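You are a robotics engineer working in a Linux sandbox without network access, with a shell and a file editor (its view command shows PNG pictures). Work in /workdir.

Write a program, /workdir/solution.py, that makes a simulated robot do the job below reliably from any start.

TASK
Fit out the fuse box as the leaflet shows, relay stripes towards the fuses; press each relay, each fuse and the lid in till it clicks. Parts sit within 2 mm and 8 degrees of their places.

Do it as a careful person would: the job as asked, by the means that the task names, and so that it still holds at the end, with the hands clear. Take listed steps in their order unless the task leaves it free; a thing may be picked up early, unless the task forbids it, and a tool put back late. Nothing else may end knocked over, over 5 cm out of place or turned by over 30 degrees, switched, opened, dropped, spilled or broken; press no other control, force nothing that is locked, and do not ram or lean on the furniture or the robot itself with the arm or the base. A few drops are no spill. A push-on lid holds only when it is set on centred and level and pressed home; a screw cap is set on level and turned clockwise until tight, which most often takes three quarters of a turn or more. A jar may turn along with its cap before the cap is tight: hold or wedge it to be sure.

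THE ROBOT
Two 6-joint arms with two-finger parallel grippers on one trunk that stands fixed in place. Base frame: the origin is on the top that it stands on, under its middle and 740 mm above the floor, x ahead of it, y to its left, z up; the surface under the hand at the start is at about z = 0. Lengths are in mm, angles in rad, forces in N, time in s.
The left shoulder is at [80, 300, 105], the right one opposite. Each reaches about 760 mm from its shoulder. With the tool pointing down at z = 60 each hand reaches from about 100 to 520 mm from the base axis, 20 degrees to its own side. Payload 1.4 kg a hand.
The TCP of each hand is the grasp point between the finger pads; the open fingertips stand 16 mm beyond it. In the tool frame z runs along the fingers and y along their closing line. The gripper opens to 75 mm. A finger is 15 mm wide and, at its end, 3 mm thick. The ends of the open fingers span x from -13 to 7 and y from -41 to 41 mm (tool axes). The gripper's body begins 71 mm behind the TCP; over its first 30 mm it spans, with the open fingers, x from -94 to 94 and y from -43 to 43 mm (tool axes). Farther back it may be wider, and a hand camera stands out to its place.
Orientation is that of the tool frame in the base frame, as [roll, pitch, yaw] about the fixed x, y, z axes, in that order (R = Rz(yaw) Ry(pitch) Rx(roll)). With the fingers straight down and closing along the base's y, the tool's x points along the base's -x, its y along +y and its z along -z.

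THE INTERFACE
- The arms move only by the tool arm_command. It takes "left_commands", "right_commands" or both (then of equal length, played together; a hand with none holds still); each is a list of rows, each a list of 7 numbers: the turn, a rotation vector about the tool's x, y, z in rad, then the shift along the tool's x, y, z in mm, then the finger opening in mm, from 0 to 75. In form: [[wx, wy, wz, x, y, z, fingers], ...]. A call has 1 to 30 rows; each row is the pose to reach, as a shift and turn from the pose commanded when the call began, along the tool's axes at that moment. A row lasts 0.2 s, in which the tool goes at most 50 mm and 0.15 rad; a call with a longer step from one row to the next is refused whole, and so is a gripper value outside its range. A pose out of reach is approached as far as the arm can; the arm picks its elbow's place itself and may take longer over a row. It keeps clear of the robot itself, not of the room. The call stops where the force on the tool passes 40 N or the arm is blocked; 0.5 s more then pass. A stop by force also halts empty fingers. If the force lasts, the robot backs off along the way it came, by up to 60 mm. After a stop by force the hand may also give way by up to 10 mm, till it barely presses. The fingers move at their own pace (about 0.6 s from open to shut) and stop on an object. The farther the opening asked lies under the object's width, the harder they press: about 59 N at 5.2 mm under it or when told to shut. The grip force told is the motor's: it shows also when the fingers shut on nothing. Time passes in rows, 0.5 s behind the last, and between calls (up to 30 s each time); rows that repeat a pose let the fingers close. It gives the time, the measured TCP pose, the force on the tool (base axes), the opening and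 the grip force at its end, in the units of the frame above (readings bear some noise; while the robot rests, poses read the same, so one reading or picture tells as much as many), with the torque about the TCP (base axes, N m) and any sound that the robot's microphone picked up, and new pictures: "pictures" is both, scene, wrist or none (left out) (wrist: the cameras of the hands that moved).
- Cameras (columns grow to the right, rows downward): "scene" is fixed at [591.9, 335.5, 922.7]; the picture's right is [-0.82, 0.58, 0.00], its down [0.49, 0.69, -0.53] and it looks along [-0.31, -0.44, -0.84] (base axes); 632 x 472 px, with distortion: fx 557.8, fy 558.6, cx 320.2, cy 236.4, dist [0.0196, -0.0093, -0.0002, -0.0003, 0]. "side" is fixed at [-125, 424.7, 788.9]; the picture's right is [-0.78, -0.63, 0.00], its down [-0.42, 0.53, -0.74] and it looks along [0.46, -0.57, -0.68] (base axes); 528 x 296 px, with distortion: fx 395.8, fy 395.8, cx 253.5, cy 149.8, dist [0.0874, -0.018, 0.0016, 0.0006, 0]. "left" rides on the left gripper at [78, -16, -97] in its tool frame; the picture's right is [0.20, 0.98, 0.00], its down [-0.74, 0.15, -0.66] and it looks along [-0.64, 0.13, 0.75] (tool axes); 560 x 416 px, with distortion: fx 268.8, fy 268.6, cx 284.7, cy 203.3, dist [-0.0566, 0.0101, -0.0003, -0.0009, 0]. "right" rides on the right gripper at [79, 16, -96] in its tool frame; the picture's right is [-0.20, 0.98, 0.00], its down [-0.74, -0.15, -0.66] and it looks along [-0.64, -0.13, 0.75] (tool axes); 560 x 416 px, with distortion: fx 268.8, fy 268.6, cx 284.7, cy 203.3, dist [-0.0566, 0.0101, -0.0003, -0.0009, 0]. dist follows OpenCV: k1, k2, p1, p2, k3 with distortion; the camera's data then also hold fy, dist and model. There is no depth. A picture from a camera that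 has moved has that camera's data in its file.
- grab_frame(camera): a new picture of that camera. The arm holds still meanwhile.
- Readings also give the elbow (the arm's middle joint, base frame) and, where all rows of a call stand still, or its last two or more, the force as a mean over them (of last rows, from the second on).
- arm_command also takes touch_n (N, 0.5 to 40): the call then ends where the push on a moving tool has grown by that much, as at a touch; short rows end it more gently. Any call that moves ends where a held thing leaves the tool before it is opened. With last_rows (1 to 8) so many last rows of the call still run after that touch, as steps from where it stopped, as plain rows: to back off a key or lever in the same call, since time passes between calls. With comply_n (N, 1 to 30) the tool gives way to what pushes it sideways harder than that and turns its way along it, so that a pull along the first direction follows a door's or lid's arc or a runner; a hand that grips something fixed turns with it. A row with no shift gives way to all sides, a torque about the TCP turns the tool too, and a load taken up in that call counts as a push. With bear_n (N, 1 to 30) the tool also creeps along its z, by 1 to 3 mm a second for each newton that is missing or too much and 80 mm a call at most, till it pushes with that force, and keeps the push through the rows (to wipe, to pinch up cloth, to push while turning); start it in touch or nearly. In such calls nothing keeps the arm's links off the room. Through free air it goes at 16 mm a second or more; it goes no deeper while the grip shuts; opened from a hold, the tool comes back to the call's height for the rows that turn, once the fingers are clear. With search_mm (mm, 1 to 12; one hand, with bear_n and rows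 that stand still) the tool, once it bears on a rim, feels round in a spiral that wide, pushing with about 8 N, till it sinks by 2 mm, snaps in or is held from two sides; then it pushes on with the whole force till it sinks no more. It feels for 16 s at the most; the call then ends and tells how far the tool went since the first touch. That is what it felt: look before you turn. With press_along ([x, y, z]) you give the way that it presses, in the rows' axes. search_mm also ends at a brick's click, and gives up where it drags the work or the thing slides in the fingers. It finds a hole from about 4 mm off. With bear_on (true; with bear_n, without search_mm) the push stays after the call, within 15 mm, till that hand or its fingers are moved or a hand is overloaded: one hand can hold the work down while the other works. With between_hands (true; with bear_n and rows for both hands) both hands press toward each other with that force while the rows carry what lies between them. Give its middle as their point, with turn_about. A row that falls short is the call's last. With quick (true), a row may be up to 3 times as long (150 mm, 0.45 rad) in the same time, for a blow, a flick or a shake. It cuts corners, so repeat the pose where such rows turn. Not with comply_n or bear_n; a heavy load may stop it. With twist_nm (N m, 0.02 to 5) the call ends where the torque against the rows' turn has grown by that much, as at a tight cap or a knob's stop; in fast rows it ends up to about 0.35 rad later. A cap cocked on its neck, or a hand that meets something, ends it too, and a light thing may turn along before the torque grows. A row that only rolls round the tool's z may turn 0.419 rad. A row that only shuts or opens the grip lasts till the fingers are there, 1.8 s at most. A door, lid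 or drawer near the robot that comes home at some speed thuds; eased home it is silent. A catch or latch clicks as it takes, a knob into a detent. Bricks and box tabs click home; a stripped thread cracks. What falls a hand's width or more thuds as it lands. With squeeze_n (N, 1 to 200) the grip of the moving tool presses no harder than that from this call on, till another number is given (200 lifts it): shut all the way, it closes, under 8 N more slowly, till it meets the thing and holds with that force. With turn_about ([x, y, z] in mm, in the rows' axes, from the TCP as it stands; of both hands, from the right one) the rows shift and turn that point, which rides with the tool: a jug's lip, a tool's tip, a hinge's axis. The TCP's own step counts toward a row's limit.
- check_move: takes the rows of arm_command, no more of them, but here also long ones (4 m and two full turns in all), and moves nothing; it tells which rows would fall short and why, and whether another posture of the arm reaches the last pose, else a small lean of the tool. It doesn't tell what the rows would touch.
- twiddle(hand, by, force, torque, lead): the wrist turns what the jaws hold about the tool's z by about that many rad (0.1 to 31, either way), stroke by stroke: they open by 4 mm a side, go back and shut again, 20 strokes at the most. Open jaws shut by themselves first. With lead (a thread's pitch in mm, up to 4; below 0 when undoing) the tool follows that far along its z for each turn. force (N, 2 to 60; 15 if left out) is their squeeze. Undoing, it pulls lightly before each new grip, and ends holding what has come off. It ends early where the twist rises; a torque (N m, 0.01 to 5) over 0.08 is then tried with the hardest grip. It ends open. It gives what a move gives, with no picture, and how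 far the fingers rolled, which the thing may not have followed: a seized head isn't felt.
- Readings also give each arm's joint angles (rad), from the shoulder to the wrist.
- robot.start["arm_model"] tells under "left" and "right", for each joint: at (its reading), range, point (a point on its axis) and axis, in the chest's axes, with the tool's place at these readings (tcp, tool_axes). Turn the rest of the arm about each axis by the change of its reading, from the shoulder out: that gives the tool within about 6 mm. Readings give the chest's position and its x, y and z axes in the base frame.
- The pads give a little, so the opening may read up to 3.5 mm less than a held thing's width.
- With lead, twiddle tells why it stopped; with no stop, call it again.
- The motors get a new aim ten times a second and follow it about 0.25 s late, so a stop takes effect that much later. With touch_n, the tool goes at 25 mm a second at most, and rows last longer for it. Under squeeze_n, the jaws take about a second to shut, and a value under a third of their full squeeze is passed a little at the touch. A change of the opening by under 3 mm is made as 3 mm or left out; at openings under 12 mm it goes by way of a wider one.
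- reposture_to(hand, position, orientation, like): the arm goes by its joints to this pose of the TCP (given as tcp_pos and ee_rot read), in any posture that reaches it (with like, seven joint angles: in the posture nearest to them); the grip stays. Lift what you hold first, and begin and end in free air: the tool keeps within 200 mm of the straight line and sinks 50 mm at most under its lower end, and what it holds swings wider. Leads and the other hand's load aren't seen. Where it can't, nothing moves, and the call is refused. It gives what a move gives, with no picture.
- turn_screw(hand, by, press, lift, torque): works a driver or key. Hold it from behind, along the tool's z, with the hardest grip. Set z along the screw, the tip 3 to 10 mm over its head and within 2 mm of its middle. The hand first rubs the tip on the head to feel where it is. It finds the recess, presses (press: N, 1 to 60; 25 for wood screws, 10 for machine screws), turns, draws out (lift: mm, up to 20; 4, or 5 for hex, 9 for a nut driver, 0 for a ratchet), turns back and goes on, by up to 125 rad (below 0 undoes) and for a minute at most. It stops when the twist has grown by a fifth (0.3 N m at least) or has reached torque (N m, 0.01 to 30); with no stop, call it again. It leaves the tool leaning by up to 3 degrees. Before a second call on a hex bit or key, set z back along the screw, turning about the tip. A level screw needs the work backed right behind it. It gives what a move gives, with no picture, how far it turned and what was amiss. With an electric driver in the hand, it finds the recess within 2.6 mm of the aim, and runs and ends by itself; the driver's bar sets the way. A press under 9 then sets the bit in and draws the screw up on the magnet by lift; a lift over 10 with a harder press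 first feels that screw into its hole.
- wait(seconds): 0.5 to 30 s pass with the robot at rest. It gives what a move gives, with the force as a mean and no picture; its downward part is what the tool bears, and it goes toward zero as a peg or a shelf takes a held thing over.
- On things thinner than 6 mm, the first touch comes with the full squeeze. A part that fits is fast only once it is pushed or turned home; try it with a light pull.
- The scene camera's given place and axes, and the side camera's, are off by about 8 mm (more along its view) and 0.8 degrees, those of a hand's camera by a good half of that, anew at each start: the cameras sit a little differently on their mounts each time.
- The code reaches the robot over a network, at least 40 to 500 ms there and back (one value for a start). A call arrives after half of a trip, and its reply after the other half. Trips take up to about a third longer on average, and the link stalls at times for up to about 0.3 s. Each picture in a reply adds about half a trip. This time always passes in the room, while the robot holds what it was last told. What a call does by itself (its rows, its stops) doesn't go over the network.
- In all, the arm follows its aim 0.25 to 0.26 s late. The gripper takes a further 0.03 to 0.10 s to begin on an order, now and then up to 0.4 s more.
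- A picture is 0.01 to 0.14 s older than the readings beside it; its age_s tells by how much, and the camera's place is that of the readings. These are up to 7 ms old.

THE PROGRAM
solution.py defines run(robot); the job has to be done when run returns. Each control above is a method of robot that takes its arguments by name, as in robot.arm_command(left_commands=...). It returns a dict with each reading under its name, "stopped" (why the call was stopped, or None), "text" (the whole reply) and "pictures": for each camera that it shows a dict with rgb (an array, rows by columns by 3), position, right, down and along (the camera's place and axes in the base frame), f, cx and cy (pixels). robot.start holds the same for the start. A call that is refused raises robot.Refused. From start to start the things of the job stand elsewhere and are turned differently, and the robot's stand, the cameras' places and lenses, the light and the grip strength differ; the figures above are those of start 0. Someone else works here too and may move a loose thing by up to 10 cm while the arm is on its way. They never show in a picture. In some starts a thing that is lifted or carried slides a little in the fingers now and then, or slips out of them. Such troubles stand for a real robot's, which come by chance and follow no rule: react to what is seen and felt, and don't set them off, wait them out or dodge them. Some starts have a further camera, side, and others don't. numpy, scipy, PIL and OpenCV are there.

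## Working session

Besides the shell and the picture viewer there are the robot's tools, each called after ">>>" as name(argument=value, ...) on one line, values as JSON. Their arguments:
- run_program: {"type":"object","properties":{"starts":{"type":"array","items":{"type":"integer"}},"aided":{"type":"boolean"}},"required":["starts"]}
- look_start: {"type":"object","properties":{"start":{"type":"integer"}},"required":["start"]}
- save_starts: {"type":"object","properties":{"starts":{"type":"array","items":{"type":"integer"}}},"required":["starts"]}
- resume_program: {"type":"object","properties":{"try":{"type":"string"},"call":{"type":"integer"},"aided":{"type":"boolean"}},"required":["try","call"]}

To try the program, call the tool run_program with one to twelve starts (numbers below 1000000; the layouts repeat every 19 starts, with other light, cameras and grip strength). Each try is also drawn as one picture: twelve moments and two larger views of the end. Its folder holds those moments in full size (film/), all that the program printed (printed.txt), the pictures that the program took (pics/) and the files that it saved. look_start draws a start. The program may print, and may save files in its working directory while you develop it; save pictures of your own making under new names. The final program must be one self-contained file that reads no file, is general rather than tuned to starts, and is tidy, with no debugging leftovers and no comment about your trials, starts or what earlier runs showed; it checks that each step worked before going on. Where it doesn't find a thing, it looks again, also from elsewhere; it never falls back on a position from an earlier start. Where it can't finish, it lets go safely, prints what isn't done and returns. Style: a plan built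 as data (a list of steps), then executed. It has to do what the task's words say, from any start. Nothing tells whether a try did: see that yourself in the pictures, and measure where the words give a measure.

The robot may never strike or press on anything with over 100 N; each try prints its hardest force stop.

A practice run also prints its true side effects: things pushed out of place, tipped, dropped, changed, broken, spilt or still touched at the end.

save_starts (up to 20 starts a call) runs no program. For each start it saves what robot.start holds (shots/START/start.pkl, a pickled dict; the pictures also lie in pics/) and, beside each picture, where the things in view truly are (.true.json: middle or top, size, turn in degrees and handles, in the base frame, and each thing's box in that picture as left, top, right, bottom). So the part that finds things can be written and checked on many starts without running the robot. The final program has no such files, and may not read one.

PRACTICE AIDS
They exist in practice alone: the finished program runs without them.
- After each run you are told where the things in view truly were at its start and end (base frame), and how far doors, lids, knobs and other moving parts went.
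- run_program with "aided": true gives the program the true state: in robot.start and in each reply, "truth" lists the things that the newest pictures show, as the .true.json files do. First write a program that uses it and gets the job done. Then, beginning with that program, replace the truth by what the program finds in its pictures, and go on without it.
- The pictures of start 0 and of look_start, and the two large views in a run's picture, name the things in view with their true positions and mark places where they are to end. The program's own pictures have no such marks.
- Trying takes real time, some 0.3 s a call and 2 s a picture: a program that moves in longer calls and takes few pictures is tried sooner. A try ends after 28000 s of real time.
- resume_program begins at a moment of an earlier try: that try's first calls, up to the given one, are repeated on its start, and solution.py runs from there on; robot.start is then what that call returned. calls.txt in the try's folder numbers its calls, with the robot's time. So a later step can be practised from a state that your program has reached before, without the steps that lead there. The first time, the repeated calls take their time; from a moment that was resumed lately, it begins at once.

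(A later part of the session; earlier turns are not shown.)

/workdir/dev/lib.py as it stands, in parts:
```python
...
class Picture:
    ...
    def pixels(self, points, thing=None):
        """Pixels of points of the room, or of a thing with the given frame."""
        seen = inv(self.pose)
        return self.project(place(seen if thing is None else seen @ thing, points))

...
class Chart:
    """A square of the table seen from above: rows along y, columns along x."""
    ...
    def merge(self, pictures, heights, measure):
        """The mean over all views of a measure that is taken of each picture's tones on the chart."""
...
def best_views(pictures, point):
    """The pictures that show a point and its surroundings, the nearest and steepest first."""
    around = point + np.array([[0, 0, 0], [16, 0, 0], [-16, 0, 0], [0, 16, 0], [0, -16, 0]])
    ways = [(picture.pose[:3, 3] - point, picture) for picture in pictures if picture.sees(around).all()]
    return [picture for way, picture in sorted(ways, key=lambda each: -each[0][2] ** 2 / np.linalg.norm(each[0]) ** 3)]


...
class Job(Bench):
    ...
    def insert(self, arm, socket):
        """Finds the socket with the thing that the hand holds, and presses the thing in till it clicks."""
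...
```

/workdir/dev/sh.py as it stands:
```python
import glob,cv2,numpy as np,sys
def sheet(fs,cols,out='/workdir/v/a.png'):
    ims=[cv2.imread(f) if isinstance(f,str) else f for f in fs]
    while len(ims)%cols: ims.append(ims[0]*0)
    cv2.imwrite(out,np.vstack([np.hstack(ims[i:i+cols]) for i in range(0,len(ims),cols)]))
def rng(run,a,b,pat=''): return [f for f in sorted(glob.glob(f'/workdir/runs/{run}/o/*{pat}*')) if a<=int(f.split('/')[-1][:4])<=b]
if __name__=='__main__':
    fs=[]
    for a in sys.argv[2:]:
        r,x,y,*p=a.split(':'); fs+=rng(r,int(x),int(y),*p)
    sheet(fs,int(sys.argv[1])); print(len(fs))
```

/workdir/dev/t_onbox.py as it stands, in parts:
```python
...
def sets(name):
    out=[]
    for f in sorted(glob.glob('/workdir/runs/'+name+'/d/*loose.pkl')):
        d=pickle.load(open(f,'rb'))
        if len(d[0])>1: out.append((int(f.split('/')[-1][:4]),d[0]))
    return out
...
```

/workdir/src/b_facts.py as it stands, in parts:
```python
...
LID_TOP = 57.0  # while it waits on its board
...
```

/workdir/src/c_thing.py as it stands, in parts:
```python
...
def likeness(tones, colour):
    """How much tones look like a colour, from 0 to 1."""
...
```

```bash
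cd /workdir; cat src/g_scene.py src/d_arm.py
```

```text
# ------------------------------------------------------------ finding things

class Thing:
    """A part or the lid. Its frame is in the room while it rests, on the tool while it is held."""

    def __init__(self, colour, T, fit=1.0):
        self.colour, self.kind, self.T, self.fit = colour, KINDS[colour], T, fit
        self.striped = self.kind != "relay"  # whether it is known which way round it is

    def __str__(self):
        return "lid" if self.kind == "lid" else f"{self.colour} {self.kind}"

    def read_stripe(self, picture, T):
        """Turns a relay's frame to its stripe, if the picture shows that at T."""
        scores = stripe_scores(picture, T)
        if scores.max() > 0.15:
            self.T, self.striped = self.T @ turn(2, scores.argmax() * math.pi / 2), True

    @property
    def middle(self):
        return spot(self.T, SHAPES[self.kind].middle)

    @property
    def sunk(self):
        """Whether it stands in a slot of the holder."""
        return self.T[2, 2] > 0.7 and abs(self.T[2, 3] - HOLDER[2]) < 5

    @property
    def level(self):
        """The height of its lowest point."""
        return min(T[2, 3] - abs(T[2, :3]) @ half for T, half in self.blocks())

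    def near(self, other, reach=20):
        return np.linalg.norm(self.middle - other.middle) < reach

    def agrees(self, other):
        """Whether another look has found the same thing at the same place, its head the same way."""
        return self.colour == other.colour and self.near(other, 10) and self.T[:3, 2] @ other.T[:3, 2] > 0.95

    def blocks(self):
        thick, wide, tall = BODY[self.kind]
        x, y = {"fuse": (1, 12.5), "relay": (10, 10), "lid": (60, 135)}[self.kind]
        return [block(self.T, [-thick / 2, -wide / 2, 0], [thick / 2, wide / 2, tall]),
                block(self.T, [-x, -y, -PINS[self.kind]], [x, y, 0])]

    def balls(self):
        return block_balls(self.blocks(), 12 if self.kind == "lid" else 5)


class Chart:
    """A square of the table seen from above: rows along y, columns along x."""

    def __init__(self, middle, half, step):
        self.corner, self.step = np.array(middle[:2], float) - half + step / 2, step
        spans = zip(self.corner, np.broadcast_to(half, 2))
        self.x, self.y = np.meshgrid(*(start + np.arange(0, 2 * h, step) for start, h in spans))

    def around(self, point, radius):
        """Which cells lie within a radius of a point."""
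        return np.hypot(self.x - point[0], self.y - point[1]) < radius

    def views(self, pictures, heights):
        """For each picture: where the cells at these heights are in it, and how good its view of them is."""
        points = np.stack(np.broadcast_arrays(self.x, self.y, heights), -1).reshape(-1, 3)
        for picture in pictures:
            local = place(inv(picture.pose), points)
            lengths = np.linalg.norm(local, axis=1)
            steep = (picture.pose[2, 3] - points[:, 2]) / lengths
            at = picture.project(local).reshape(*self.x.shape, 2).astype(np.float32)
            worth = (steep * 300 / lengths) ** 4 * (steep > 0.55) * (local[:, 2] > 0.55 * lengths) * (lengths < 560)
            if worth.any():
                yield picture, at, (worth.reshape(self.x.shape) * sample(picture.free, at)).astype(np.float32)

    def merge(self, pictures, heights, measure):
        """The mean over all views of a measure that is taken of each picture's tones on the chart."""
        total = 0 * np.atleast_3d(measure(np.zeros(self.x.shape + (3,), np.float32)))
        weight = np.full(self.x.shape + (1,), 1e-3, np.float32)
        for picture, at, worth in self.views(pictures, heights):
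            total = total + np.atleast_3d(measure(sample(picture.tones, at))) * worth[..., None]
            weight += worth[..., None]
        return total / weight

    def match(self, image, shapes, yaws):
        """For each yaw, the best place for a pattern of rectangles as a score and a frame, the best first."""
        reach = max(math.hypot(abs(x) + a, abs(y) + b) for x, y, a, b, _ in shapes)
        size = 2 * math.ceil(reach / self.step) + 1
        pattern = drawing([size * self.step / 2] * 2, self.step, shapes)
        pattern /= pattern[pattern > 0].sum()
        found = []
        for yaw in yaws:
            turning = cv2.getRotationMatrix2D((size // 2, size // 2), -math.degrees(yaw), 1)
            turned = cv2.warpAffine(pattern, turning, (size, size))
            _, score, _, cell = cv2.minMaxLoc(cv2.filter2D(image, -1, turned, borderType=cv2.BORDER_CONSTANT))
            found.append((score, planar(*self.corner + np.array(cell) * self.step, yaw)))
        return sorted(found, key=lambda each: -each[0])


TABLE = (340, -70), np.array([370, 590])  # the middle and half size of what the arms can reach
ALL_ROUND = rad(np.arange(0, 360, 4))


def find_box(picture, usable):
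    """Seeks the box all over a picture whose own place may be known only roughly; gives what track_print does."""
    chart = Chart(picture.at_height([picture.centre - [0, 60]], BOX_HEIGHT)[0], 330, 2.5)

    def lines(tones):
        light, plain = tones[..., 2], blur(likeness(tones, "metal"), 2)
        return np.clip(blur(light, 0.8) - blur(light, 2), -0.05, 0.1) * plain * ramp(blur(light, 5), 0.3, -0.2)

    image = chart.merge([picture], BOX_HEIGHT, lines)[..., 0]
    shapes = [(x, y, a + (value > 0), b + (value > 0), value) for x, y, a, b, value in print_shapes()]
    for _, ground in chart.match(image, shapes, ALL_ROUND)[:4]:
        guess = shift(z=BOX_HEIGHT) @ ground
        box, count, weight = seek_print(picture, guess, np.ones(len(PRINT_POINTS), bool), 48)
        if box[2, 2] > 0.97 and count > max(0.6 * usable(box).sum(), 60):
            slipped = max(track_print(picture, box @ shift(x), usable(box @ shift(x)))[1] for x in (-62, 62))
            if count > 1.08 * slipped:
                return box, count, weight
    return None, 0, None


def find_holder(pictures):
    """The frame under the middle of the board that holds parts, or None."""
    def holes(tones):
        dark = cv2.morphologyEx(tones[..., 2], cv2.MORPH_BLACKHAT, np.ones((27, 27)))
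        return ramp(dark, 0.1, 0.6) * ramp(blur(tones[..., 1], 12), 0.1, 0.25)

    slots = SLOTS["fuse"] + SLOTS["relay"]
    rims = [(x, y, a + 4, b + 4, -0.3) for x, y, a, b in slots]
    shapes = [(0, 0, 110, 85, -0.05)] + rims + [(*slot, 1) for slot in slots]
    chart = Chart(*TABLE, 2)
    _, T = chart.match(chart.merge(pictures, HOLDER[2], holes)[..., 0], shapes, ALL_ROUND)[0]
    chart, yaws = Chart(T[:2, 3], 165, 1), yaw_of(T) + rad(np.arange(-3, 3.1, 0.5))
    score, T = chart.match(chart.merge(pictures, HOLDER[2], holes)[..., 0], shapes, yaws)[0]
    return T if score > 0.25 else None


def find_leaflet(pictures):
    """The frame in the middle of the leaflet's foot, x pointing behind it, or None."""
    chart = Chart(*TABLE, 3)
    image = chart.merge(pictures, 0, lambda tones: likeness(tones, "metal") * ramp(tones[..., 2], -0.6, -0.1))[..., 0]
    score, T = chart.match(image, [(6, 0, 24, 240, -1), (15, 0, 15, 210, 1)], rad(np.arange(-30, 31, 1.5)))[0]
    return T if score > 0.55 else None


def find_lid(pictures, floor):
    """The lid, where it waits on the table, or None."""
    def bar(tones):
        dark = cv2.morphologyEx(tones[..., 2], cv2.MORPH_BLACKHAT, np.ones((13, 13)))
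        return ramp(dark, 0.1, 0.5) * blur(likeness(tones, "metal"), 10)

    chart = Chart(*TABLE, 2.5)
    room = (floor(chart.x, chart.y, True) == 0) & (chart.x > 100) & (np.hypot(chart.x - 60, chart.y + 300) < 600)
    image = chart.merge(pictures, LID_TOP + 10, bar)[..., 0] * cv2.erode(np.float32(room), np.ones((25, 25)))
    score, T = chart.match(image, [(0, 0, 22, 50, -0.35), (0, 0, 7, 35, 1)], ALL_ROUND[:45])[0]
    return Thing("black", shift(z=LID_TOP) @ T) if score > 0.2 else None


def find_parts(pictures, chart, floor, slots, colours, tumbled):
    """What may be parts of these colours; floor(x, y) is the height that they rest at, NaN where none can."""
    heights = floor(chart.x, chart.y)
    radii = np.hypot(*np.meshgrid(*[np.arange(-16, 17) * chart.step] * 2))
    disc, ring = (radii < 10).astype(np.float32), ((radii > 25) & (radii < 32)).astype(np.float32)
    plain = {"grey", "white"} <= set(colours)  # these two are sought as one

    def marks(tones, colour):
        if not (tumbled and colour in SHADES):
            return likeness(tones, colour)
        light = cv2.morphologyEx(tones[..., 2], cv2.MORPH_OPEN, np.ones((5, 5)))
        lighter = ramp(cv2.morphologyEx(light, cv2.MORPH_TOPHAT, np.ones((25, 25))), 0.05, 0.25)
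        return likeness(tones, colour) * np.where(heights < BOX_HEIGHT, 1, lighter)  # the box is grey, too

    for kind in ("fuse", "relay"):
        own = [colour for colour in colours if KINDS[colour] == kind and not (plain and colour == "white")]
        if not own:
            continue
        tops = top_height(kind, np.nan_to_num(heights))
        images = chart.merge(pictures, tops, lambda tones: np.dstack([marks(tones, colour) for colour in own]))
        for colour, image in zip(own, np.moveaxis(images, -1, 0)):
            blobs = cv2.filter2D(image, -1, disc / disc.sum() - 1.6 * ring / ring.sum()) * np.isfinite(heights)
            for _ in range(10 if colour in SHADES else 20):
                cell = np.unravel_index(blobs.argmax(), blobs.shape)
                if blobs[cell] < 0.15:
                    break
                point = np.array([chart.x[cell], chart.y[cell], tops[cell]])
                around = chart.around(point, 20)
                blobs[around] = 0
                views, levels = best_views(pictures, point)[:2], np.unique(heights[around & np.isfinite(heights)])
                fits = [examine(picture, colour, point, levels, floor, slots(kind), tumbled) for picture in views]
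                if fits:
                    T = max(fits, key=lambda each: each[1])[0]
                    name = grey_or_white(views, T) if plain and colour == "grey" else colour
                    yield Thing(name, T, np.mean([share for _, share in fits]))


def top_height(kind, level):
    """How high a part that rests at a level shows most of itself."""
    return level + (23 if kind == "relay" else np.where(level == HOLDER[2], 18, 7))


def examine(picture, colour, point, levels, floor, slots, tumbled):
    """The frame of a part that shows at a point and rests at one of the levels, and how well it fits.

    Only where one may have `tumbled` is it taken to stand on its head or its pins.
    """
    kind, fits = KINDS[colour], []
    for level in levels:
        near = np.r_[picture.at_height(picture.pixels([point]), top_height(kind, level))[0, :2], level]
        T, share = locate(picture, kind, colour, near, ["flat"], slots)
        if tumbled and share < 0.25:
            T, share = locate(picture, kind, colour, near, ["inverted", "upright"])
            share -= 0.2
        floats = abs(floor(*spot(T, SHAPES[kind].middle)[:2, None])[0] - level) > 1
        fits.append((T, share * (not floats)))
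    return max(fits, key=lambda each: each[1])


def best_views(pictures, point):
    """The pictures that show a point and its surroundings, the nearest and steepest first."""
    around = point + np.array([[0, 0, 0], [16, 0, 0], [-16, 0, 0], [0, 16, 0], [0, -16, 0]])
    ways = [(picture.pose[:3, 3] - point, picture) for picture in pictures if picture.sees(around).all()]
    return [picture for way, picture in sorted(ways, key=lambda each: -each[0][2] ** 2 / np.linalg.norm(each[0]) ** 3)]


# -------------------------------------------------------------------- an arm

SAG = rad([0.055, 0.04, 0.39, 0.3])  # of joints 2 to 5, for each unit of their load
PLAY = rad(0.11)  # of the first joint, to either side
# An arm's errors: joint offsets, the tool's turn and shift on the wrist, sag, the base's tilt and shift.
ERROR_SPREAD = np.r_[rad([0.5, 0.35, 0.6, 2.5, 2.5, 2.5, 0.3, 0.3, 0.3]), [0.4, 0.4, 0.6],
                     rad([0.015, 0.05, 0.06, 0.15, 0.2, 0.2]), [1.0] * 3]
REST = np.array([0, 0.45, 1.33, 1.4, math.pi / 2, 0])  # the posture in which the TCP reads true
STIFFNESS = 1000 * np.array([80, 80, 80, 10, 10, 10])  # of the joints, in N mm for a rad
TREMOR = rad([0.2, 0.2, 0.2, 0.3, 0.3, 0.3])  # a to and fro that frees the joints from their friction
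OPEN = 75.0


def bend(q, lag, errors):
    """How far the joints truly are from their readings: offsets, sag under load and play."""
    pitch = q[..., 1:4].sum(-1)
    wrist = np.sin(pitch) * (0.9 + 0.7 * np.sin(q[..., 4]))
    elbow = 5 * np.sin(q[..., 1] + q[..., 2] - FORE_BEND) + wrist
    loads = np.stack([8 * np.sin(q[..., 1]) + elbow, elbow, wrist, -np.cos(q[..., 4]) * np.cos(pitch)], -1)
    out = np.zeros_like(q) + errors[:6]
    out[..., 0] += lag
    out[..., 1:5] += loads * (SAG + errors[12:16])
    return out


def fittings(side, errors):
    """The true frames of an arm's base and of its tool, each from where it should be."""
    base, tool = frame([*errors[16:18] + rad([-0.17 * side, -0.85]), 0, 0, 0, 0]), frame(errors[6:12])
    drift = (base @ forward(side, REST + bend(REST, 0, errors)) @ tool - forward(side, REST))[:3, 3]
    return shift(*errors[18:] - drift) @ base, tool @ shift(0.7, 0, -1.1)


class Arm:
    """An arm's state and error model. Frames are true ones, joint angles are as read."""

    def __init__(self, name):
        self.name, self.side = name, {"left": -1, "right": 1}[name]
        self.set_errors(np.zeros(len(ERROR_SPREAD)))
        self.mount = MOUNTS[name]
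        self.q, self.lag = None, 0.0
        self.aim = None  # the pose last commanded, where it is known
        self.jaws = OPEN  # the opening asked for
        self.load = None  # what it carries
        self.casts = []  # the colour cast of its camera's pictures
        self.barred = []  # joint angles that the robot won't take

    def set_errors(self, errors):
        self.errors = errors
        self.base, self.flange = fittings(self.side, errors)

    def read(self, reply):
        self.reading = shift(*reply[self.name + "_tcp_pos"])
        self.reading[:3, :3] = Rotation.from_euler("xyz", reply[self.name + "_ee_rot"]).as_matrix()
        q = inverse(self.side, self.reading)
        self.passed([q if np.isfinite(q).all() else np.delete(reply[self.name + "_joint angles"], 2)])
        self.opening = reply[self.name + "_opening"]
        self.force = np.array(reply[self.name + "_wrist_force"])

    def passed(self, path):
        for q in path:
            if self.q is not None:
                self.lag = np.clip(self.lag - (q[0] - self.q[0]), -PLAY, PLAY)
            self.q = q

    def links(self, q):
        *links, tool = chain(self.side, q + bend(q, self.lag, self.errors))
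        return [self.base @ T for T in (*links, tool @ self.flange)]

    @property
    def tool(self):
        return self.links(self.q)[-1]

    def joints(self, T):
        """The readings at which the tool is truly at the frame(s) T."""
        true = inverse(self.side, inv(self.base) @ T @ inv(self.flange))
        lag = np.clip(self.lag - (true[..., 0] - self.errors[0] - self.lag - self.q[0]), -PLAY, PLAY)
        return true - bend(true - bend(true, lag, self.errors), lag, self.errors)

    def slack(self, T):
        q = self.joints(T)
        return np.minimum(slack(q), slack(q + self.errors[:6]) + 0.03)

    def over(self, T, height):
        """The frame T raised, and leaned about the pads as far as the joints need that."""
        lean, way = grid(rad(np.arange(0, 16, 2.5)), rad(np.arange(0, 360, 30)))
        leans = turn(2, way) @ turn(1, lean) @ turn(2, -way)
        frames = shift(*spot(T, PAD) + [0, 0, height]) @ leans @ shift(*-spot(T, PAD)) @ T
        return frames[np.argmax(np.minimum(self.slack(frames), 0.07) - 0.1 * lean)]

    def pressing(self, T, point, force):
        """The joint angles to ask for, so that the tool stays at T while a point of it bears down with a force."""
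        q = self.joints(T)
        levers = (spot(forward(self.side, q + 1e-4 * np.eye(6)), point) - spot(forward(self.side, q), point)) / 1e-4
        return q - force * levers[:, 2] / STIFFNESS

    def rows(self, path):
        """Rows for arm_command that lead through the given joint angles."""
        rows = [np.zeros(6)]
        for step in inv(self.reading if self.aim is None else self.aim) @ forward(self.side, path):
            row = six(step)
            if np.linalg.norm(row[:3] - rows[-1][:3]) > math.pi:  # past half a turn
                row[:3] *= 1 - 2 * math.pi / np.linalg.norm(row[:3])
            rows.append(row)
        return [[*row.tolist(), float(self.jaws)] for row in rows[1:]]


def calibrate(arms, boxes, views):
    """Fits the arms' errors and the places the box has had to all views of its print."""
    count = 2 * len(ERROR_SPREAD)
    groups = [(k, arm, [view for view in views if view["arm"] == arm.name]) for k, arm in enumerate(arms)]
    groups = [(k, arm, {key: np.array([view[key] for view in own]) for key in own[0]}) for k, arm, own in groups if own]

    def unpack(x):
        moves = x[count:].reshape(-1, 3) * [30, 30, 0.2]
        return x[:count].reshape(2, -1) * ERROR_SPREAD, np.array(boxes) @ planar(*moves.T)

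    def misses(x):
        errors, places = unpack(x)
        out = [x * 0.7]
        for k, arm, own in groups:
            base, flange = fittings(arm.side, errors[k])
            tools = base @ forward(arm.side, own["q"] + bend(own["q"], own["lag"], errors[k])) @ flange
            miss = inv(tools @ arm.mount @ own["seen"]) @ places[own["place"]]
            miss = np.c_[Rotation.from_matrix(miss[:, :3, :3]).as_rotvec(), miss[:, :3, 3]]
            out.append((own["weight"] @ miss[..., None]).ravel())
        return np.concatenate(out)

    start = np.r_[np.ravel([arm.errors / ERROR_SPREAD for arm in arms]), np.zeros(3 * len(boxes))]
    errors, places = unpack(least_squares(misses, start, loss="soft_l1", f_scale=2, max_nfev=12).x)
    for arm, own in zip(arms, errors):
        arm.set_errors(own)
    return list(places)


def view_weight(tool, box, sharpness):
    """Whitens a view's miss, in the box's frame: the picture's own blur plus the arm's scatter."""
    T = inv(box) @ tool
    carry = np.kron(np.eye(2), T[:3, :3])
    carry[3:, :3] = np.cross(T[:3, 3], T[:3, :3].T).T
    scatter = carry @ np.diag(np.r_[rad([0.15] * 3), [0.4] * 3] ** 2) @ carry.T
    return np.linalg.cholesky(inv(inv(sharpness + 1e-3 * np.eye(6)) + scatter)).T
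```

```bash
cd /workdir; cat dev/t_onbox.py dev/replay.py; sed -n 1,200p src/e_room.py
```

```text
import sys; sys.path.insert(0,'/workdir/dev')
from replay import *
CASES=[('035_start43',(243,-115,64),'white'),('035_start60',(336,-9,69),'white'),('035_start66',(414,-72,64),'grey'),('035_start46',(297,-95,54),'green'),('035_start49',(334,22,19),'white'),('035_start42',(462,78,17),'red')]
def sets(name):
    out=[]
    for f in sorted(glob.glob('/workdir/runs/'+name+'/d/*loose.pkl')):
        d=pickle.load(open(f,'rb'))
        if len(d[0])>1: out.append((int(f.split('/')[-1][:4]),d[0]))
    return out
if __name__=='__main__':
  rows=[]
  for name,at,colour in CASES:
    S=sets(name); print(name,[(c,len(p)) for c,p in S]); c,pics=S[-1]
    V=best_views(pics,np.array(at,float))[:4]
    ims=[cv2.resize(cv2.getRectSubPix(p.rgb,(130,110),tuple(map(float,p.pixels([at])[0]))),None,fx=2,fy=2,interpolation=cv2.INTER_CUBIC) for p in V]
    ims+=[0*ims[0]]*(4-len(ims))
    ch=Chart(at,(130,110),1); L=ch.merge(pics,at[2]+9,lambda t:t[...,2])[...,0]
    ims.append(np.dstack([np.clip(160+L*100,0,255)]*3).astype(np.uint8)); rows.append(np.hstack(ims))
  cv2.imwrite('v/a.png',np.vstack(rows)[...,::-1])
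"""Pictures of a run, rebuilt from its tape and states."""
import sys,pickle,glob,json
sys.path.insert(0,'/workdir/dev')
from wrap import *
class Run:
    def __init__(s,name):
        s.R=glob.glob('/workdir/runs/'+name+'*')[0]+'/'; s.tape={}
        with open(s.R+'tape.pkl','rb') as f:
            while True:
                try: r=pickle.load(f)
                except EOFError: break
                s.tape[r[0]]=r
        fs=sorted(glob.glob(s.R+'pics/*png'),key=lambda f:int(f.split('/')[-1].split('_')[0])); fs=[f for f in fs if '/000_' not in f]
        s.pics=dict(zip([c for c in s.tape if s.tape[c][1]=='grab_frame'],fs))
        s.log=open(s.R+'log.txt').read().splitlines()
    def job(s,call):
        f=[f for f in sorted(glob.glob(s.R+'d/*state*.pkl')) if int(f.split('/')[-1][:4])<=call][-1]
        k,n,job=pickle.load(open(f,'rb')); job.robot=s; job.upset=False; job.__dict__.setdefault('lost',[]); job.fallen=False
        for c in range(n+1,call+1):
            if 'left_tcp_pos' in s.tape[c][3]: job.note(s.tape[c][3])
        return job
    def grab_frame(s,camera):
        f=s.pics[s.call]; d=json.load(open(f[:-3]+'json')); d['rgb']=cv2.imread(f)[...,::-1].copy(); return {'pictures':{camera:d}}
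    def picture(s,call,job=None):
        job=job or s.job(call); s.call=call; arm=getattr(job,s.tape[call][2]['camera']); arm.casts=arm.casts[:22]
        return job,job.picture(arm)
    def truth(s,call):
        return next(s.tape[c][3]['truth'] for c in range(call,0,-1) if s.tape[c][3].get('truth'))


# ------------------------------------------------------------ keeping clear

def finger_balls():
    """One finger as balls (x, y, z, radius), y counted from its pad."""
    balls = []
    for z in (14.6, 12, 9, 6, 2, -2, -7, -12, -18, -25, -33, -42, -52):
        radius = np.interp(-z, [-16, 10.8, 32, 52], [1.4, 3.8, 8.3, 12])
        back = np.interp(-z, [-16, 0, 18, 52], [-6, -20.2, -37, -92])
        xs = np.linspace(back + radius, 5 - radius, 2 + int((5 - back) / (1.3 * radius + 2.5)))
        balls += [(x, radius, z, radius) for x in xs]
    return np.array(balls)


FINGER_BALLS = finger_balls()
HAND_BALLS = np.array(
    [(x, y, -80, 19) for x in (-88, -64, -38, -12) for y in (-32, -11, 11, 32)]
    + [(-44, 0, z, 34) for z in (-115, -140, -165)]
    + [(x, 0, z, 24) for x, z in ((0, -125), (25, -135), (52, -135))]
    + [(84, y, z, 24) for y in (-12, 12) for z in (-106, -126)], float)
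LINK_BALLS = [np.array(balls, float) for balls in (
    [(0, 0, z, 48) for z in (-60, -10)] + [(0, 0, z, 42) for z in np.linspace(40, UPPER, 6)],
    [(-x, 0, z, 40) for x, z in zip((35, 45, 35, 25, 10), np.linspace(45, FORE - 10, 5))],
    [(0, 0, -z, 38) for z in (0, 37, WRIST)])]


def finger_pair(opening):
    finger = FINGER_BALLS + [0, opening / 2, 0, 0]
    return np.vstack([finger, finger * [1, -1, 1, 1]])


def block(T, low, high):
    """A cuboid between two corners, given in the frame T, as its middle's frame and its half sizes."""
    low, high = np.array(low, float), np.array(high, float)
    return T @ shift(*(low + high) / 2), (high - low) / 2


def block_balls(blocks, radius):
    """Balls that fill the given blocks."""
    balls = []
    for T, half in blocks:
        r = min(radius, half.min())
        axes = (np.linspace(r - h, h - r, 1 + math.ceil((h - r) / max(r, 2))) for h in half)
        points = place(T, np.stack(grid(*axes), -1))
        balls.append(np.c_[points, np.full(len(points), r)])
    return np.vstack(balls)


def distance(points, radii, blocks):
    """For each set of balls (..., n, 3), the least distance to any block."""
    least = np.full(points.shape[:-2], 999.0)
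    points = points.astype(np.float32)
    for T, half in blocks:
        out = abs((points - T[:3, 3].astype(np.float32)) @ T[:3, :3].astype(np.float32)) - half.astype(np.float32)
        x, y, z = np.moveaxis(out, -1, 0)
        inner = np.minimum(np.maximum(np.maximum(x, y), z), 0)
        outer = np.sqrt(np.maximum(x, 0) ** 2 + np.maximum(y, 0) ** 2 + np.maximum(z, 0) ** 2)
        least = np.minimum(least, (inner + outer - radii).min(-1))
    return least


def apart(points, radii, others, other_radii):
    """For each set of balls (..., n, 3), the least distance to the other balls (m, 3)."""
    squares = (points ** 2).sum(-1)[..., None] - 2 * points @ others.T + (others ** 2).sum(-1)
    return ((np.sqrt(np.maximum(squares, 0)) - other_radii).min(-1) - radii).min(-1)


def hidden(eye, points, middles, radii):
    """Which points the balls hide from the eye."""
    ways = points - eye
    lengths = np.linalg.norm(ways, axis=-1, keepdims=True)
    along = (ways / lengths) @ (middles - eye).T
    aside = ((middles - eye) ** 2).sum(-1) - along ** 2
    return ((aside < radii ** 2) & (along > 30) & (along < lengths)).any(-1)


def arm_balls(arm, q, fingers=True):
    """Middles and radii of the balls of an arm and its load at the joint angles q; the first two are its base."""
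    shoulder, elbow, pitch, _, tool = arm.links(np.asarray(q))
    hand = np.vstack([finger_pair(max(arm.jaws, arm.opening)), HAND_BALLS])
    if not fingers:
        hand = hand[hand[:, 2] < -30]
    elif arm.load is not None:
        hand = np.vstack([hand, arm.load.balls()])
    sets = list(zip((shoulder, elbow, pitch, tool), LINK_BALLS + [hand]))
    points = np.concatenate([place(T, balls[:, :3]) for T, balls in sets], -2)
    points[..., :2, :] = [(60, -300 * arm.side, 30), (60, -300 * arm.side, 85)]
    return points, np.concatenate([balls[:, 3] for _, balls in sets])


ROOM = np.eye(4)
ROBOT = [block(ROOM, [-250, -25, 0], [25, 25, 900]), block(ROOM, [-48, -48, 0], [48, 48, 70]),  # the mast
         block(ROOM, [24, -401, 0], [96, -199, 15]), block(ROOM, [24, 199, 0], [96, 401, 15])]  # the arms' plates
PEDESTALS = np.array([(60, y, z) for y in (-300, 300) for z in (30, 90)], float)
JOINT_WEIGHTS = np.array([1, 1, 1, 0.6, 0.5, 0.3])  # how much each joint moves the hand


def body_room(points, radii):
    """How far the hand, among an arm's balls, stays from the robot's fixed parts and from its upper arm."""
    hand, radii = points[..., 16:, :], radii[16:]
    upper = np.linalg.norm(hand[..., None, :] - points[..., None, 3:7, :], axis=-1).min(-1) - 38 - radii
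    return np.min([distance(hand, radii, ROBOT), apart(hand, radii, PEDESTALS, 52), upper.min(-1)], 0)


def barred_room(arm, q):
    """Roughly how many mm joint angles stay from those that the robot won't take."""
    ways = (np.asarray(q)[..., None, :] - np.reshape(arm.barred, (-1, 6))) * JOINT_WEIGHTS
    return 150 * np.linalg.norm(ways, axis=-1).min(-1, initial=9) - 15


def arm_corners(arm, own):
    """Sets of corners of the solids that make up an arm; from its `own` camera the wrist is out of sight."""
    shoulder, elbow, pitch, _, tool = arm.links(arm.q)
    ribs = [np.stack(grid([back, 5], [0, thick], [z]), -1)
            for back, thick, z in ((-6, 2.8, TIP), (-30.5, 7.7, -10.8), (-75, 31, -62), (-75, 31, -70))]
    sets = [(tool, (np.vstack(piece) + [0, arm.opening / 2, 0]) * [1, side, 1])
            for piece in (ribs[:2], ribs[1:]) for side in (-1, 1)]
    boxes = [(tool, [-100, 5], [-48, 48], [-100, -64]), (shoulder, [-75, 40], [-55, 55], [-105, 50]),
             (shoulder, [-45, 45], [-50, 50], [0, UPPER + 45]), (elbow, [-90, 40], [-45, 45], [0, FORE - 40])]
    if not own:
        boxes += [(pitch, [-45, 45], [-45, 45], [-WRIST - 45, 45]), (tool, [-85, 112], [-40, 40], [-190, -80])]
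    return [place(T, points) for T, points in sets + [(T, np.stack(grid(*spans), -1)) for T, *spans in boxes]]


def route(start, goal, room_at, margin, seed):
    """Joint angles from start to goal between which the straight ways keep `margin` mm clear."""
    random = np.random.default_rng(seed)
    weights, ends = JOINT_WEIGHTS, np.array([start, goal])
    tight = room_at(ends) - 2

    def clear(a, b):
        way = np.linspace(a, b, 3 + int(abs((b - a) * weights).max() / 0.035))
        near = np.linalg.norm((way[:, None] - ends) * weights, axis=-1)
        return (room_at(way) >= np.minimum(margin, (tight + 60 * near).min(1))).all()

    if clear(start, goal):
        return [start, goal]
    low, high = JOINT_LOW + [0.2, 0.2, 0.15, 0.15, 0.3, 0.1], JOINT_HIGH - [0.2, 0.2, 0.2, 0.15, 0.3, 0.1]
    for spread in (0.25, 0.45, 0.8):
        nodes = start + (goal - start) * np.clip(random.uniform(-0.4, 1.4, (160, 1)), 0, 1)
        nodes += random.normal(size=nodes.shape) * spread * random.uniform(0.3, 1, (len(nodes), 1))
        nodes = np.clip(nodes, low, high)
        nodes = np.vstack([ends, nodes[room_at(nodes) > margin + 5][:70]])
        costs = np.linalg.norm((nodes[:, None] - nodes) * weights, axis=-1) + 0.15
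        costs[0, 1] = costs[1, 0] = 0
        passed = set()
        for _ in range(150):
            lengths, before = dijkstra(costs, indices=1, return_predecessors=True)
            if np.isinf(lengths[0]):
                break
            way = [0]
            while way[-1] != 1:
                way.append(before[way[-1]])
            for a, b in zip(way, way[1:]):
                if (a, b) not in passed and not clear(nodes[a], nodes[b]):
                    costs[a, b] = costs[b, a] = 0
                    break
                passed.add((a, b))
            else:
                return list(nodes[way])
    raise Trouble("no free way")
```

```bash
cd /workdir; ls runs/040_start112 runs/040_start112/d | head -80; grep -n "STEP 13" -A60 runs/040_start112/log.txt | cut -c1-200 | head -120
```

```text
runs/040_start112:
calls.txt
d
film
film.png
log.txt
o
pics
printed.txt
solution.py
tape.pkl

runs/040_start112/d:
0089_loose.pkl
0090_state1.pkl
0095_loose.pkl
0098_follow.pkl
0103_held.pkl
0106_held.pkl
0110_offer.pkl
0115_held.pkl
0119_offer.pkl
0126_held.pkl
0128_held.pkl
0128_sight.pkl
0130_held.pkl
0130_sight.pkl
0133_held.pkl
0133_sight.pkl
0142_state2.pkl
0147_loose.pkl
0150_follow.pkl
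0155_held.pkl
0161_loose.pkl
0166_follow.pkl
0171_held.pkl
0174_held.pkl
0178_offer.pkl
0185_held.pkl
0187_held.pkl
0187_sight.pkl
0189_held.pkl
0189_sight.pkl
0192_held.pkl
0192_sight.pkl
0200_state3.pkl
0205_loose.pkl
0208_follow.pkl
0213_held.pkl
0219_loose.pkl
0223_follow.pkl
0228_held.pkl
0231_held.pkl
0235_offer.pkl
0242_held.pkl
0244_held.pkl
0244_sight.pkl
0246_held.pkl
0246_sight.pkl
0249_held.pkl
0249_sight.pkl
0258_state4.pkl
0263_loose.pkl
0269_follow.pkl
0274_held.pkl
0280_loose.pkl
0283_follow.pkl
0288_held.pkl
0291_held.pkl
0295_offer.pkl
0302_held.pkl
0304_held.pkl
0304_sight.pkl
0306_held.pkl
0306_sight.pkl
0309_held.pkl
0309_sight.pkl
0318_state5.pkl
0323_loose.pkl
0326_follow.pkl
893: 831 1649.7  === STEP 13 lid
894- 831 1649.7  close
895- 831 1649.7    park left
896- 832 1650.9    find_box right
897- 832 1650.9      face right (346.48 -121.04 30) (260 300) 35 ()
898- 834 1654.1      view_box right pic 8
899- 834 1654.1        -> True
900- 834 1654.1      -> pic
901- 834 1654.1    inspect_lid
902- 834 1654.1      look_again
903- 834 1654.1        look_around left ()
904- 834 1654.1          park right
905- 836 1661.4          face left [235. 295.   0.] (250 300 350) 25
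906- 839 1664.9          face left [515. 135.   0.] (250 300 350) 25
907- 841 1667.9          face left [125. 105.   0.] (250 300 350) 25
908- 844 1671.2          face left [335. 375.   0.] (250 300 350) 25
909- 847 1677.0          face left [565. 295.   0.] (250 300 350) 25
910- 849 1679.3          face left [405. 235.   0.] (250 300 350) 25
911- 851 1681.5          face left [155. 195.   0.] (250 300 350) 25
912- 851 1681.5            TROUBLE no place to look from
913- 851 1681.5          face left [215. 105.   0.] (250 300 350) 25
914- 853 1686.4          face left [135. 315.   0.] (250 300 350) 25
915- 853 1686.4            TROUBLE no place to look from
916- 853 1686.4          face left [585.  15.   0.] (250 300 350) 25
917- 855 1689.8          face left [75. 25.  0.] (250 300 350) 25
918- 858 1693.3          face left [125. 255.   0.] (250 300 350) 25
919- 858 1693.3            TROUBLE no place to look from
920- 858 1693.3        look_around right list9
921- 858 1693.3          park left
922- 860 1697.3          face right [ 345. -325.    0.] (250 300 350) 25
923- 863 1701.7          face right [ 405. -145.    0.] (250 300 350) 25
924- 865 1704.4          face right [ 185. -365.    0.] (250 300 350) 25
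925- 865 1704.4            TROUBLE no place to look from
926- 865 1704.4          face right [ 165. -475.    0.] (250 300 350) 25
927- 868 1710.3          face right [ 155. -295.    0.] (250 300 350) 25
928- 868 1710.3            TROUBLE no place to look from
929- 868 1710.3          face right [ 385. -435.    0.] (250 300 350) 25
930- 870 1713.8          face right [ 245. -325.    0.] (250 300 350) 25
931- 873 1715.9          face right [135. 315.   0.] (250 300 350) 25
932- 876 1721.2          face right [  55. -155.    0.] (250 300 350) 25
933- 876 1721.2            TROUBLE no place to look from
934- 876 1721.2          face right [ 145. -215.    0.] (250 300 350) 25
935- 876 1721.2            TROUBLE no place to look from
936- 876 1721.2          face right [ 495. -115.    0.] (250 300 350) 25
937- 878 1724.9          face right [135. 285.   0.] (250 300 350) 25
938- 880 1728.5          face right [ 135. -355.    0.] (250 300 350) 25
939- 880 1728.5            TROUBLE no place to look from
940- 880 1728.5          face right [135. 345.   0.] (250 300 350) 25
941- 882 1730.1        find_box right
942- 882 1730.1          face right (346.54 -121.02 30) (260 300) 35 ()
943- 884 1733.6          view_box right pic 8
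944- 884 1733.6            -> True
945- 884 1733.6          -> pic
946- 884 1733.6        take_stock list19
947- 884 1733.6      TROUBLE the lid is not to be seen
948- 884 1733.6  recover
949- 884 1733.6  close
950- 884 1733.6    park left
951- 884 1733.6    find_box right
952- 884 1733.6      face right (346.65 -121.05 30) (260 300) 35 ()
953- 886 1738.5      view_box right pic 8
```

```bash
cd /workdir; cat > dev/t_lid2.py <<'E'
import sys; sys.path.insert(0,'/workdir/dev')
from t_onbox import *
import sh
name=sys.argv[1]; at=np.array(eval(sys.argv[2]),float)
rows=[]
for c,pics in sets(name):
    V=best_views(pics,at)[:4]
    ims=[cv2.resize(cv2.getRectSubPix(p.rgb,(330,260),tuple(map(float,p.pixels([at])[0]))),None,fx=1,fy=1) for p in V]
    ims+=[np.zeros((260,330,3),np.uint8)]*(4-len(ims))
    ch=Chart(at,(165,130),1); M=ch.merge(pics,LID_TOP+10,lambda t:np.dstack([t[...,2],likeness(t,'metal')]))
    ims.append(np.dstack([np.clip(160+M[...,0]*100,0,255),np.clip(160+M[...,0]*100,0,255),M[...,1]*255]).astype(np.uint8)); rows.append(np.hstack(ims)); print(c,len(pics))
cv2.imwrite('v/a.png',np.vstack(rows)[...,::-1])
E
python3 dev/t_lid2.py 040_start112 "(339,-408,30)"; cat src/b_facts.py; sed -n 1,140p src/c_thing.py
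```

```text
89 30
884 19
949 23


# ------------------------------------------------------ the job and its things

FUSES = ("red", "yellow", "green", "blue", "yellow", "orange", "green", "red")  # from the red tab
RELAYS = ("grey", "white", "grey", "teal")
KINDS = {**dict.fromkeys(FUSES, "fuse"), **dict.fromkeys(RELAYS, "relay"), "black": "lid"}  # by colour

# The box's frame lies in the middle of its top, x away from the red tab, y towards the relays.
BOX_HEIGHT = 50.0
SOCKETS = {"fuse": [shift((i - 3.5) * 31, -27) for i in range(8)],
           "relay": [shift((i - 1.5) * 62, 30) for i in range(4)],
           "lid": [planar(0, 0, math.pi / 2, 38)]}
OUTLINE = {"fuse": (5.95, 16.25), "relay": (15.7, 15.8)}  # half sizes of the printed frames

# A thing's frame lies under its body, z towards its head, a relay's stripe at -y; when it is
# seated, that is its socket's frame. The lid's body is its handle, which is black.
BODY = {"fuse": (8.6, 29.0, 22.0), "relay": (28.0, 28.0, 26.0), "lid": (14.0, 70.0, 14.0)}
PINS = {"fuse": 12.0, "relay": 11.0, "lid": 48.0}  # how far the thing reaches below its body
STROKE = {"fuse": 12.0, "relay": 11.0, "lid": 10.0}  # from the first touch to the seat
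PLAYS = {"fuse": (0.5, 0.8), "relay": (0.55, 0.55), "lid": (2.0, 2.0)}  # how far off it still goes in
DROOP = {"fuse": 0.0, "relay": 0.0, "lid": 5.0}  # of an arm that carries it
LID_TOP = 57.0  # while it waits on its board

HOLDER = (122.5, 95.0, 20.0)  # half sizes and height of the board that holds parts
SLOTS = {"fuse": [(x, y, 13, 1.8) for x in (-92, -29.3) for y in (-67.5, -22.5, 22.5, 67.5)],
         "relay": [(x, y, 11, 10.3) for x in (32, 92) for y in (-31.7, 31.7)]}


class Trouble(Exception):
    """A step did not go as it should."""


# ------------------------------------------------------- the parts in a picture

# Each colour as a wedge of tones: where it points, its way and spread in degrees, and its least depth.
HUES = {"red": ((0.03, -0.08), 34, 12, 0.42), "orange": ((0.15, 0.2), 65, 14, 0.4),
        "yellow": ((0.06, 0.1), 89, 11, 0.53), "green": ((0.4, 0.2), 177, 18, 0.62),
        "teal": ((0.05, 0.15), 213, 14, 0.25), "blue": ((0.05, 0.15), 245, 14, 0.45)}
# What has no hue: its range of lightness, and how much like wood it may look.
SHADES = {"black": (-9, -0.45, 0.4), "grey": (-1.0, 9, 0.24), "white": (-1.0, 9, 0.24), "metal": (-9, 9, 0.24)}


def ramp(x, start, end):
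    return np.clip((x - start) / (end - start), 0, 1)


def likeness(tones, colour):
    """How much tones look like a colour, from 0 to 1."""
    if colour in SHADES:
        red, warm, light = np.moveaxis(tones, -1, 0)
        low, high, warmest = SHADES[colour]
        plain = ramp(0.4 * red + 0.92 * warm, warmest, warmest - 0.14) * ramp(np.hypot(red, warm), 0.45, 0.3)
        return plain * ramp(light, low - 0.15, low + 0.15) * ramp(light, high + 0.15, high - 0.15)
    tip, hue, width, least = HUES[colour]
    red, warm = np.moveaxis(tones[..., :2] - np.float32(tip), -1, 0)
    off = abs((np.degrees(np.arctan2(warm, red)) - hue + 180) % 360 - 180)
    return ramp(off, 1.3 * width, 0.7 * width) * ramp(np.hypot(red, warm), 0.75 * least, 1.25 * least)


def own_likeness(tones, colour, held):
    """As likeness; the shade of a hand leaves less to tell a held thing's colour by."""
    if not held:
        return likeness(tones, colour)
    return 0.3 + 0.7 * likeness(tones, "metal" if colour in ("grey", "white") else colour)


class Cuboid:
    """Points on the twelve edges of a body that stands on its frame's xy plane."""

    def __init__(self, size, rounding):
        self.half, self.rounding = np.array(size) / 2, rounding
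        self.middle = np.array([0, 0, self.half[2]])
        signs, ways, places = [], [], []
        for axis, a, b in itertools.product(range(3), (-1, 1), (-1, 1)):
            for t in np.linspace(-1, 1, 2 + min(int(size[axis] / 4), 10)) * (self.half[axis] - 2):
                signs.append(np.roll([0, a, b], axis))
                ways.append(np.eye(3)[axis])
                places.append(ways[-1] * t)
        self.signs, self.ways = np.array(signs), np.array(ways)
        self.points = self.middle + self.signs * (self.half - rounding) + places
        self.rim = self.points + 0.5 * self.signs * [1, 0, 1]  # just outside it, where no finger touches it

    def outline(self, picture, frames, edges="outline"):
        """For each frame: the edges' pixels, their outward normals, and their share in the picture.

        The `edges` are those of the "outline", those of the "upper" face, or the "creases" between faces.
        """
        seen = inv(picture.pose) @ frames
        eyes = inv(seen)[..., None, :3, 3] - self.middle
        facing = (self.signs * eyes > self.half - self.rounding).sum(-1)
        up = np.round(frames[..., 2:3, :3]) * (edges == "upper")
        chosen = (self.signs * up).sum(-1) > 0 if edges == "upper" else facing == 1 + (edges == "creases")
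        local = place(seen, self.points)
        at = picture.project(local)
        along = picture.project(place(seen, self.points + self.ways)) - at
        lengths = np.linalg.norm(along, axis=-1) + 1e-9
        normals = along[..., ::-1] * [1, -1] / lengths[..., None]
        outward = at - picture.project(place(seen, self.middle + up * self.half))
        normals *= np.sign((outward * normals).sum(-1))[..., None]
        scale = picture.focal[0] / np.maximum(local[..., 2], 30)
        return at + normals * (self.rounding * scale)[..., None], normals, chosen * np.minimum(lengths / scale, 1)


SHAPES = {"fuse": Cuboid(BODY["fuse"], 0.3), "relay": Cuboid(BODY["relay"], 1.0), "lid": Cuboid(BODY["lid"], 1.2)}


def outline_scores(picture, kind, colour, frames, shown=None, held=False, edges="outline"):
    """How well a body's outline fits the picture at each of the frames, from 0 to 1."""
    at, normals, shares = SHAPES[kind].outline(picture, frames, edges)
    shares = shares * (sample(picture.free, at) if shown is None else shown)
    inner, outer = (sample(picture.tones, at + step * normals) for step in (-2, 2))
    contrast = ramp(np.linalg.norm((inner - outer) * np.float32([1, 1, 0.6]), axis=-1), 0.03, 0.3)
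    spill = (0.3 if colour in SHADES else 0.8) * likeness(outer, colour)
    fits = own_likeness(inner, colour, held) * contrast * (1 - spill)
    return (fits * shares).sum(-1) / np.maximum(shares.sum(-1), 12)


def crease_scores(picture, kind, frames, shown):
    """How clearly the picture shows a body's creases at each of the frames, from 0 to 1."""
    at, normals, shares = SHAPES[kind].outline(picture, frames, "creases")
    inner, outer = (sample(picture.tones, at + step * normals)[..., 2] for step in (-4, 2))
    return (ramp(abs(inner - outer), 0.05, 0.4) * shares * shown).sum(-1) / np.maximum((shares * shown).sum(-1), 8)


FIXED = 1e-4  # the spread of what a fit is to leave alone


def fit_outline(picture, kind, colour, T, spread, axes, held=False):
    """Moves the frame T onto the body's outline, by about `spread` along `axes`; also gives the share that fits."""
    shape, x, spread = SHAPES[kind], np.zeros(7), np.r_[spread, 0.3]  # the last: pixels by which blur widens it
    image = blur(picture.rgb.astype(np.float32), 0.5)

    def moved(x):
        return T @ axes @ frame(x) @ inv(axes)

    for reach in (2.5, 1.5):
        at, normals, shares = shape.outline(picture, moved(x))
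        used = (shares > 0.15) & picture.sees(shape.rim, moved(x))
        if used.sum() < 8:
            return T, 0.0
        at, normals, shares = at[used], normals[used], shares[used]
        cut = profiles(image, at, normals, reach + 1.25)
        offsets, heights = peaks(np.linalg.norm(cut[:, 6:] - cut[:, :-6], axis=-1))
        goal = at + normals * offsets[:, None]
        own = own_likeness(sample(picture.tones, (goal - 2.5 * normals)[None])[0], colour, held)
        weights = ramp(heights, 4, 14) * ramp(own, 0.05, 0.4) * (abs(offsets) < reach + 0.25)

        def misses(x):
            seen = shape.outline(picture, moved(x))[0][used]
            return np.r_[(((seen - goal) * normals).sum(1) + x[6]) * weights * np.sqrt(shares), 0.6 * x / spread]

        fit = least_squares(misses, x, loss=edge_loss(len(goal)), f_scale=reach / 3, x_scale=spread, max_nfev=10)
        x = fit.x
    return moved(x), np.average(weights * (abs(fit.fun[:-7]) < 0.8), weights=shares)


def rests(kind):
    """The ways in which a part can rest, as frames from the point of the surface under its body."""
    thick, _, tall = BODY[kind]
    return {"flat": shift(tall / 2, 0, thick / 2) @ turn(1, -math.pi / 2), "sunk": np.eye(4),
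            "upright": shift(z=PINS[kind]), "inverted": shift(z=tall) @ turn(1, math.pi)}


def tones_at(picture, kind, T, points, beside=False):
    """The tones at points of a part; NaN where they are hidden, or not seen `beside` its body."""
    shape, seen = SHAPES[kind], inv(picture.pose) @ T
    body = solid(place(seen, shape.middle + (shape.half - 0.3) * CORNERS))
    shown = picture.sees(points, T) & ~shaded(place(seen, points) * (2 if beside else 1), [body])
    return np.where(shown[:, None], sample(picture.tones, picture.pixels(points, T)[None])[0], np.nan)
```

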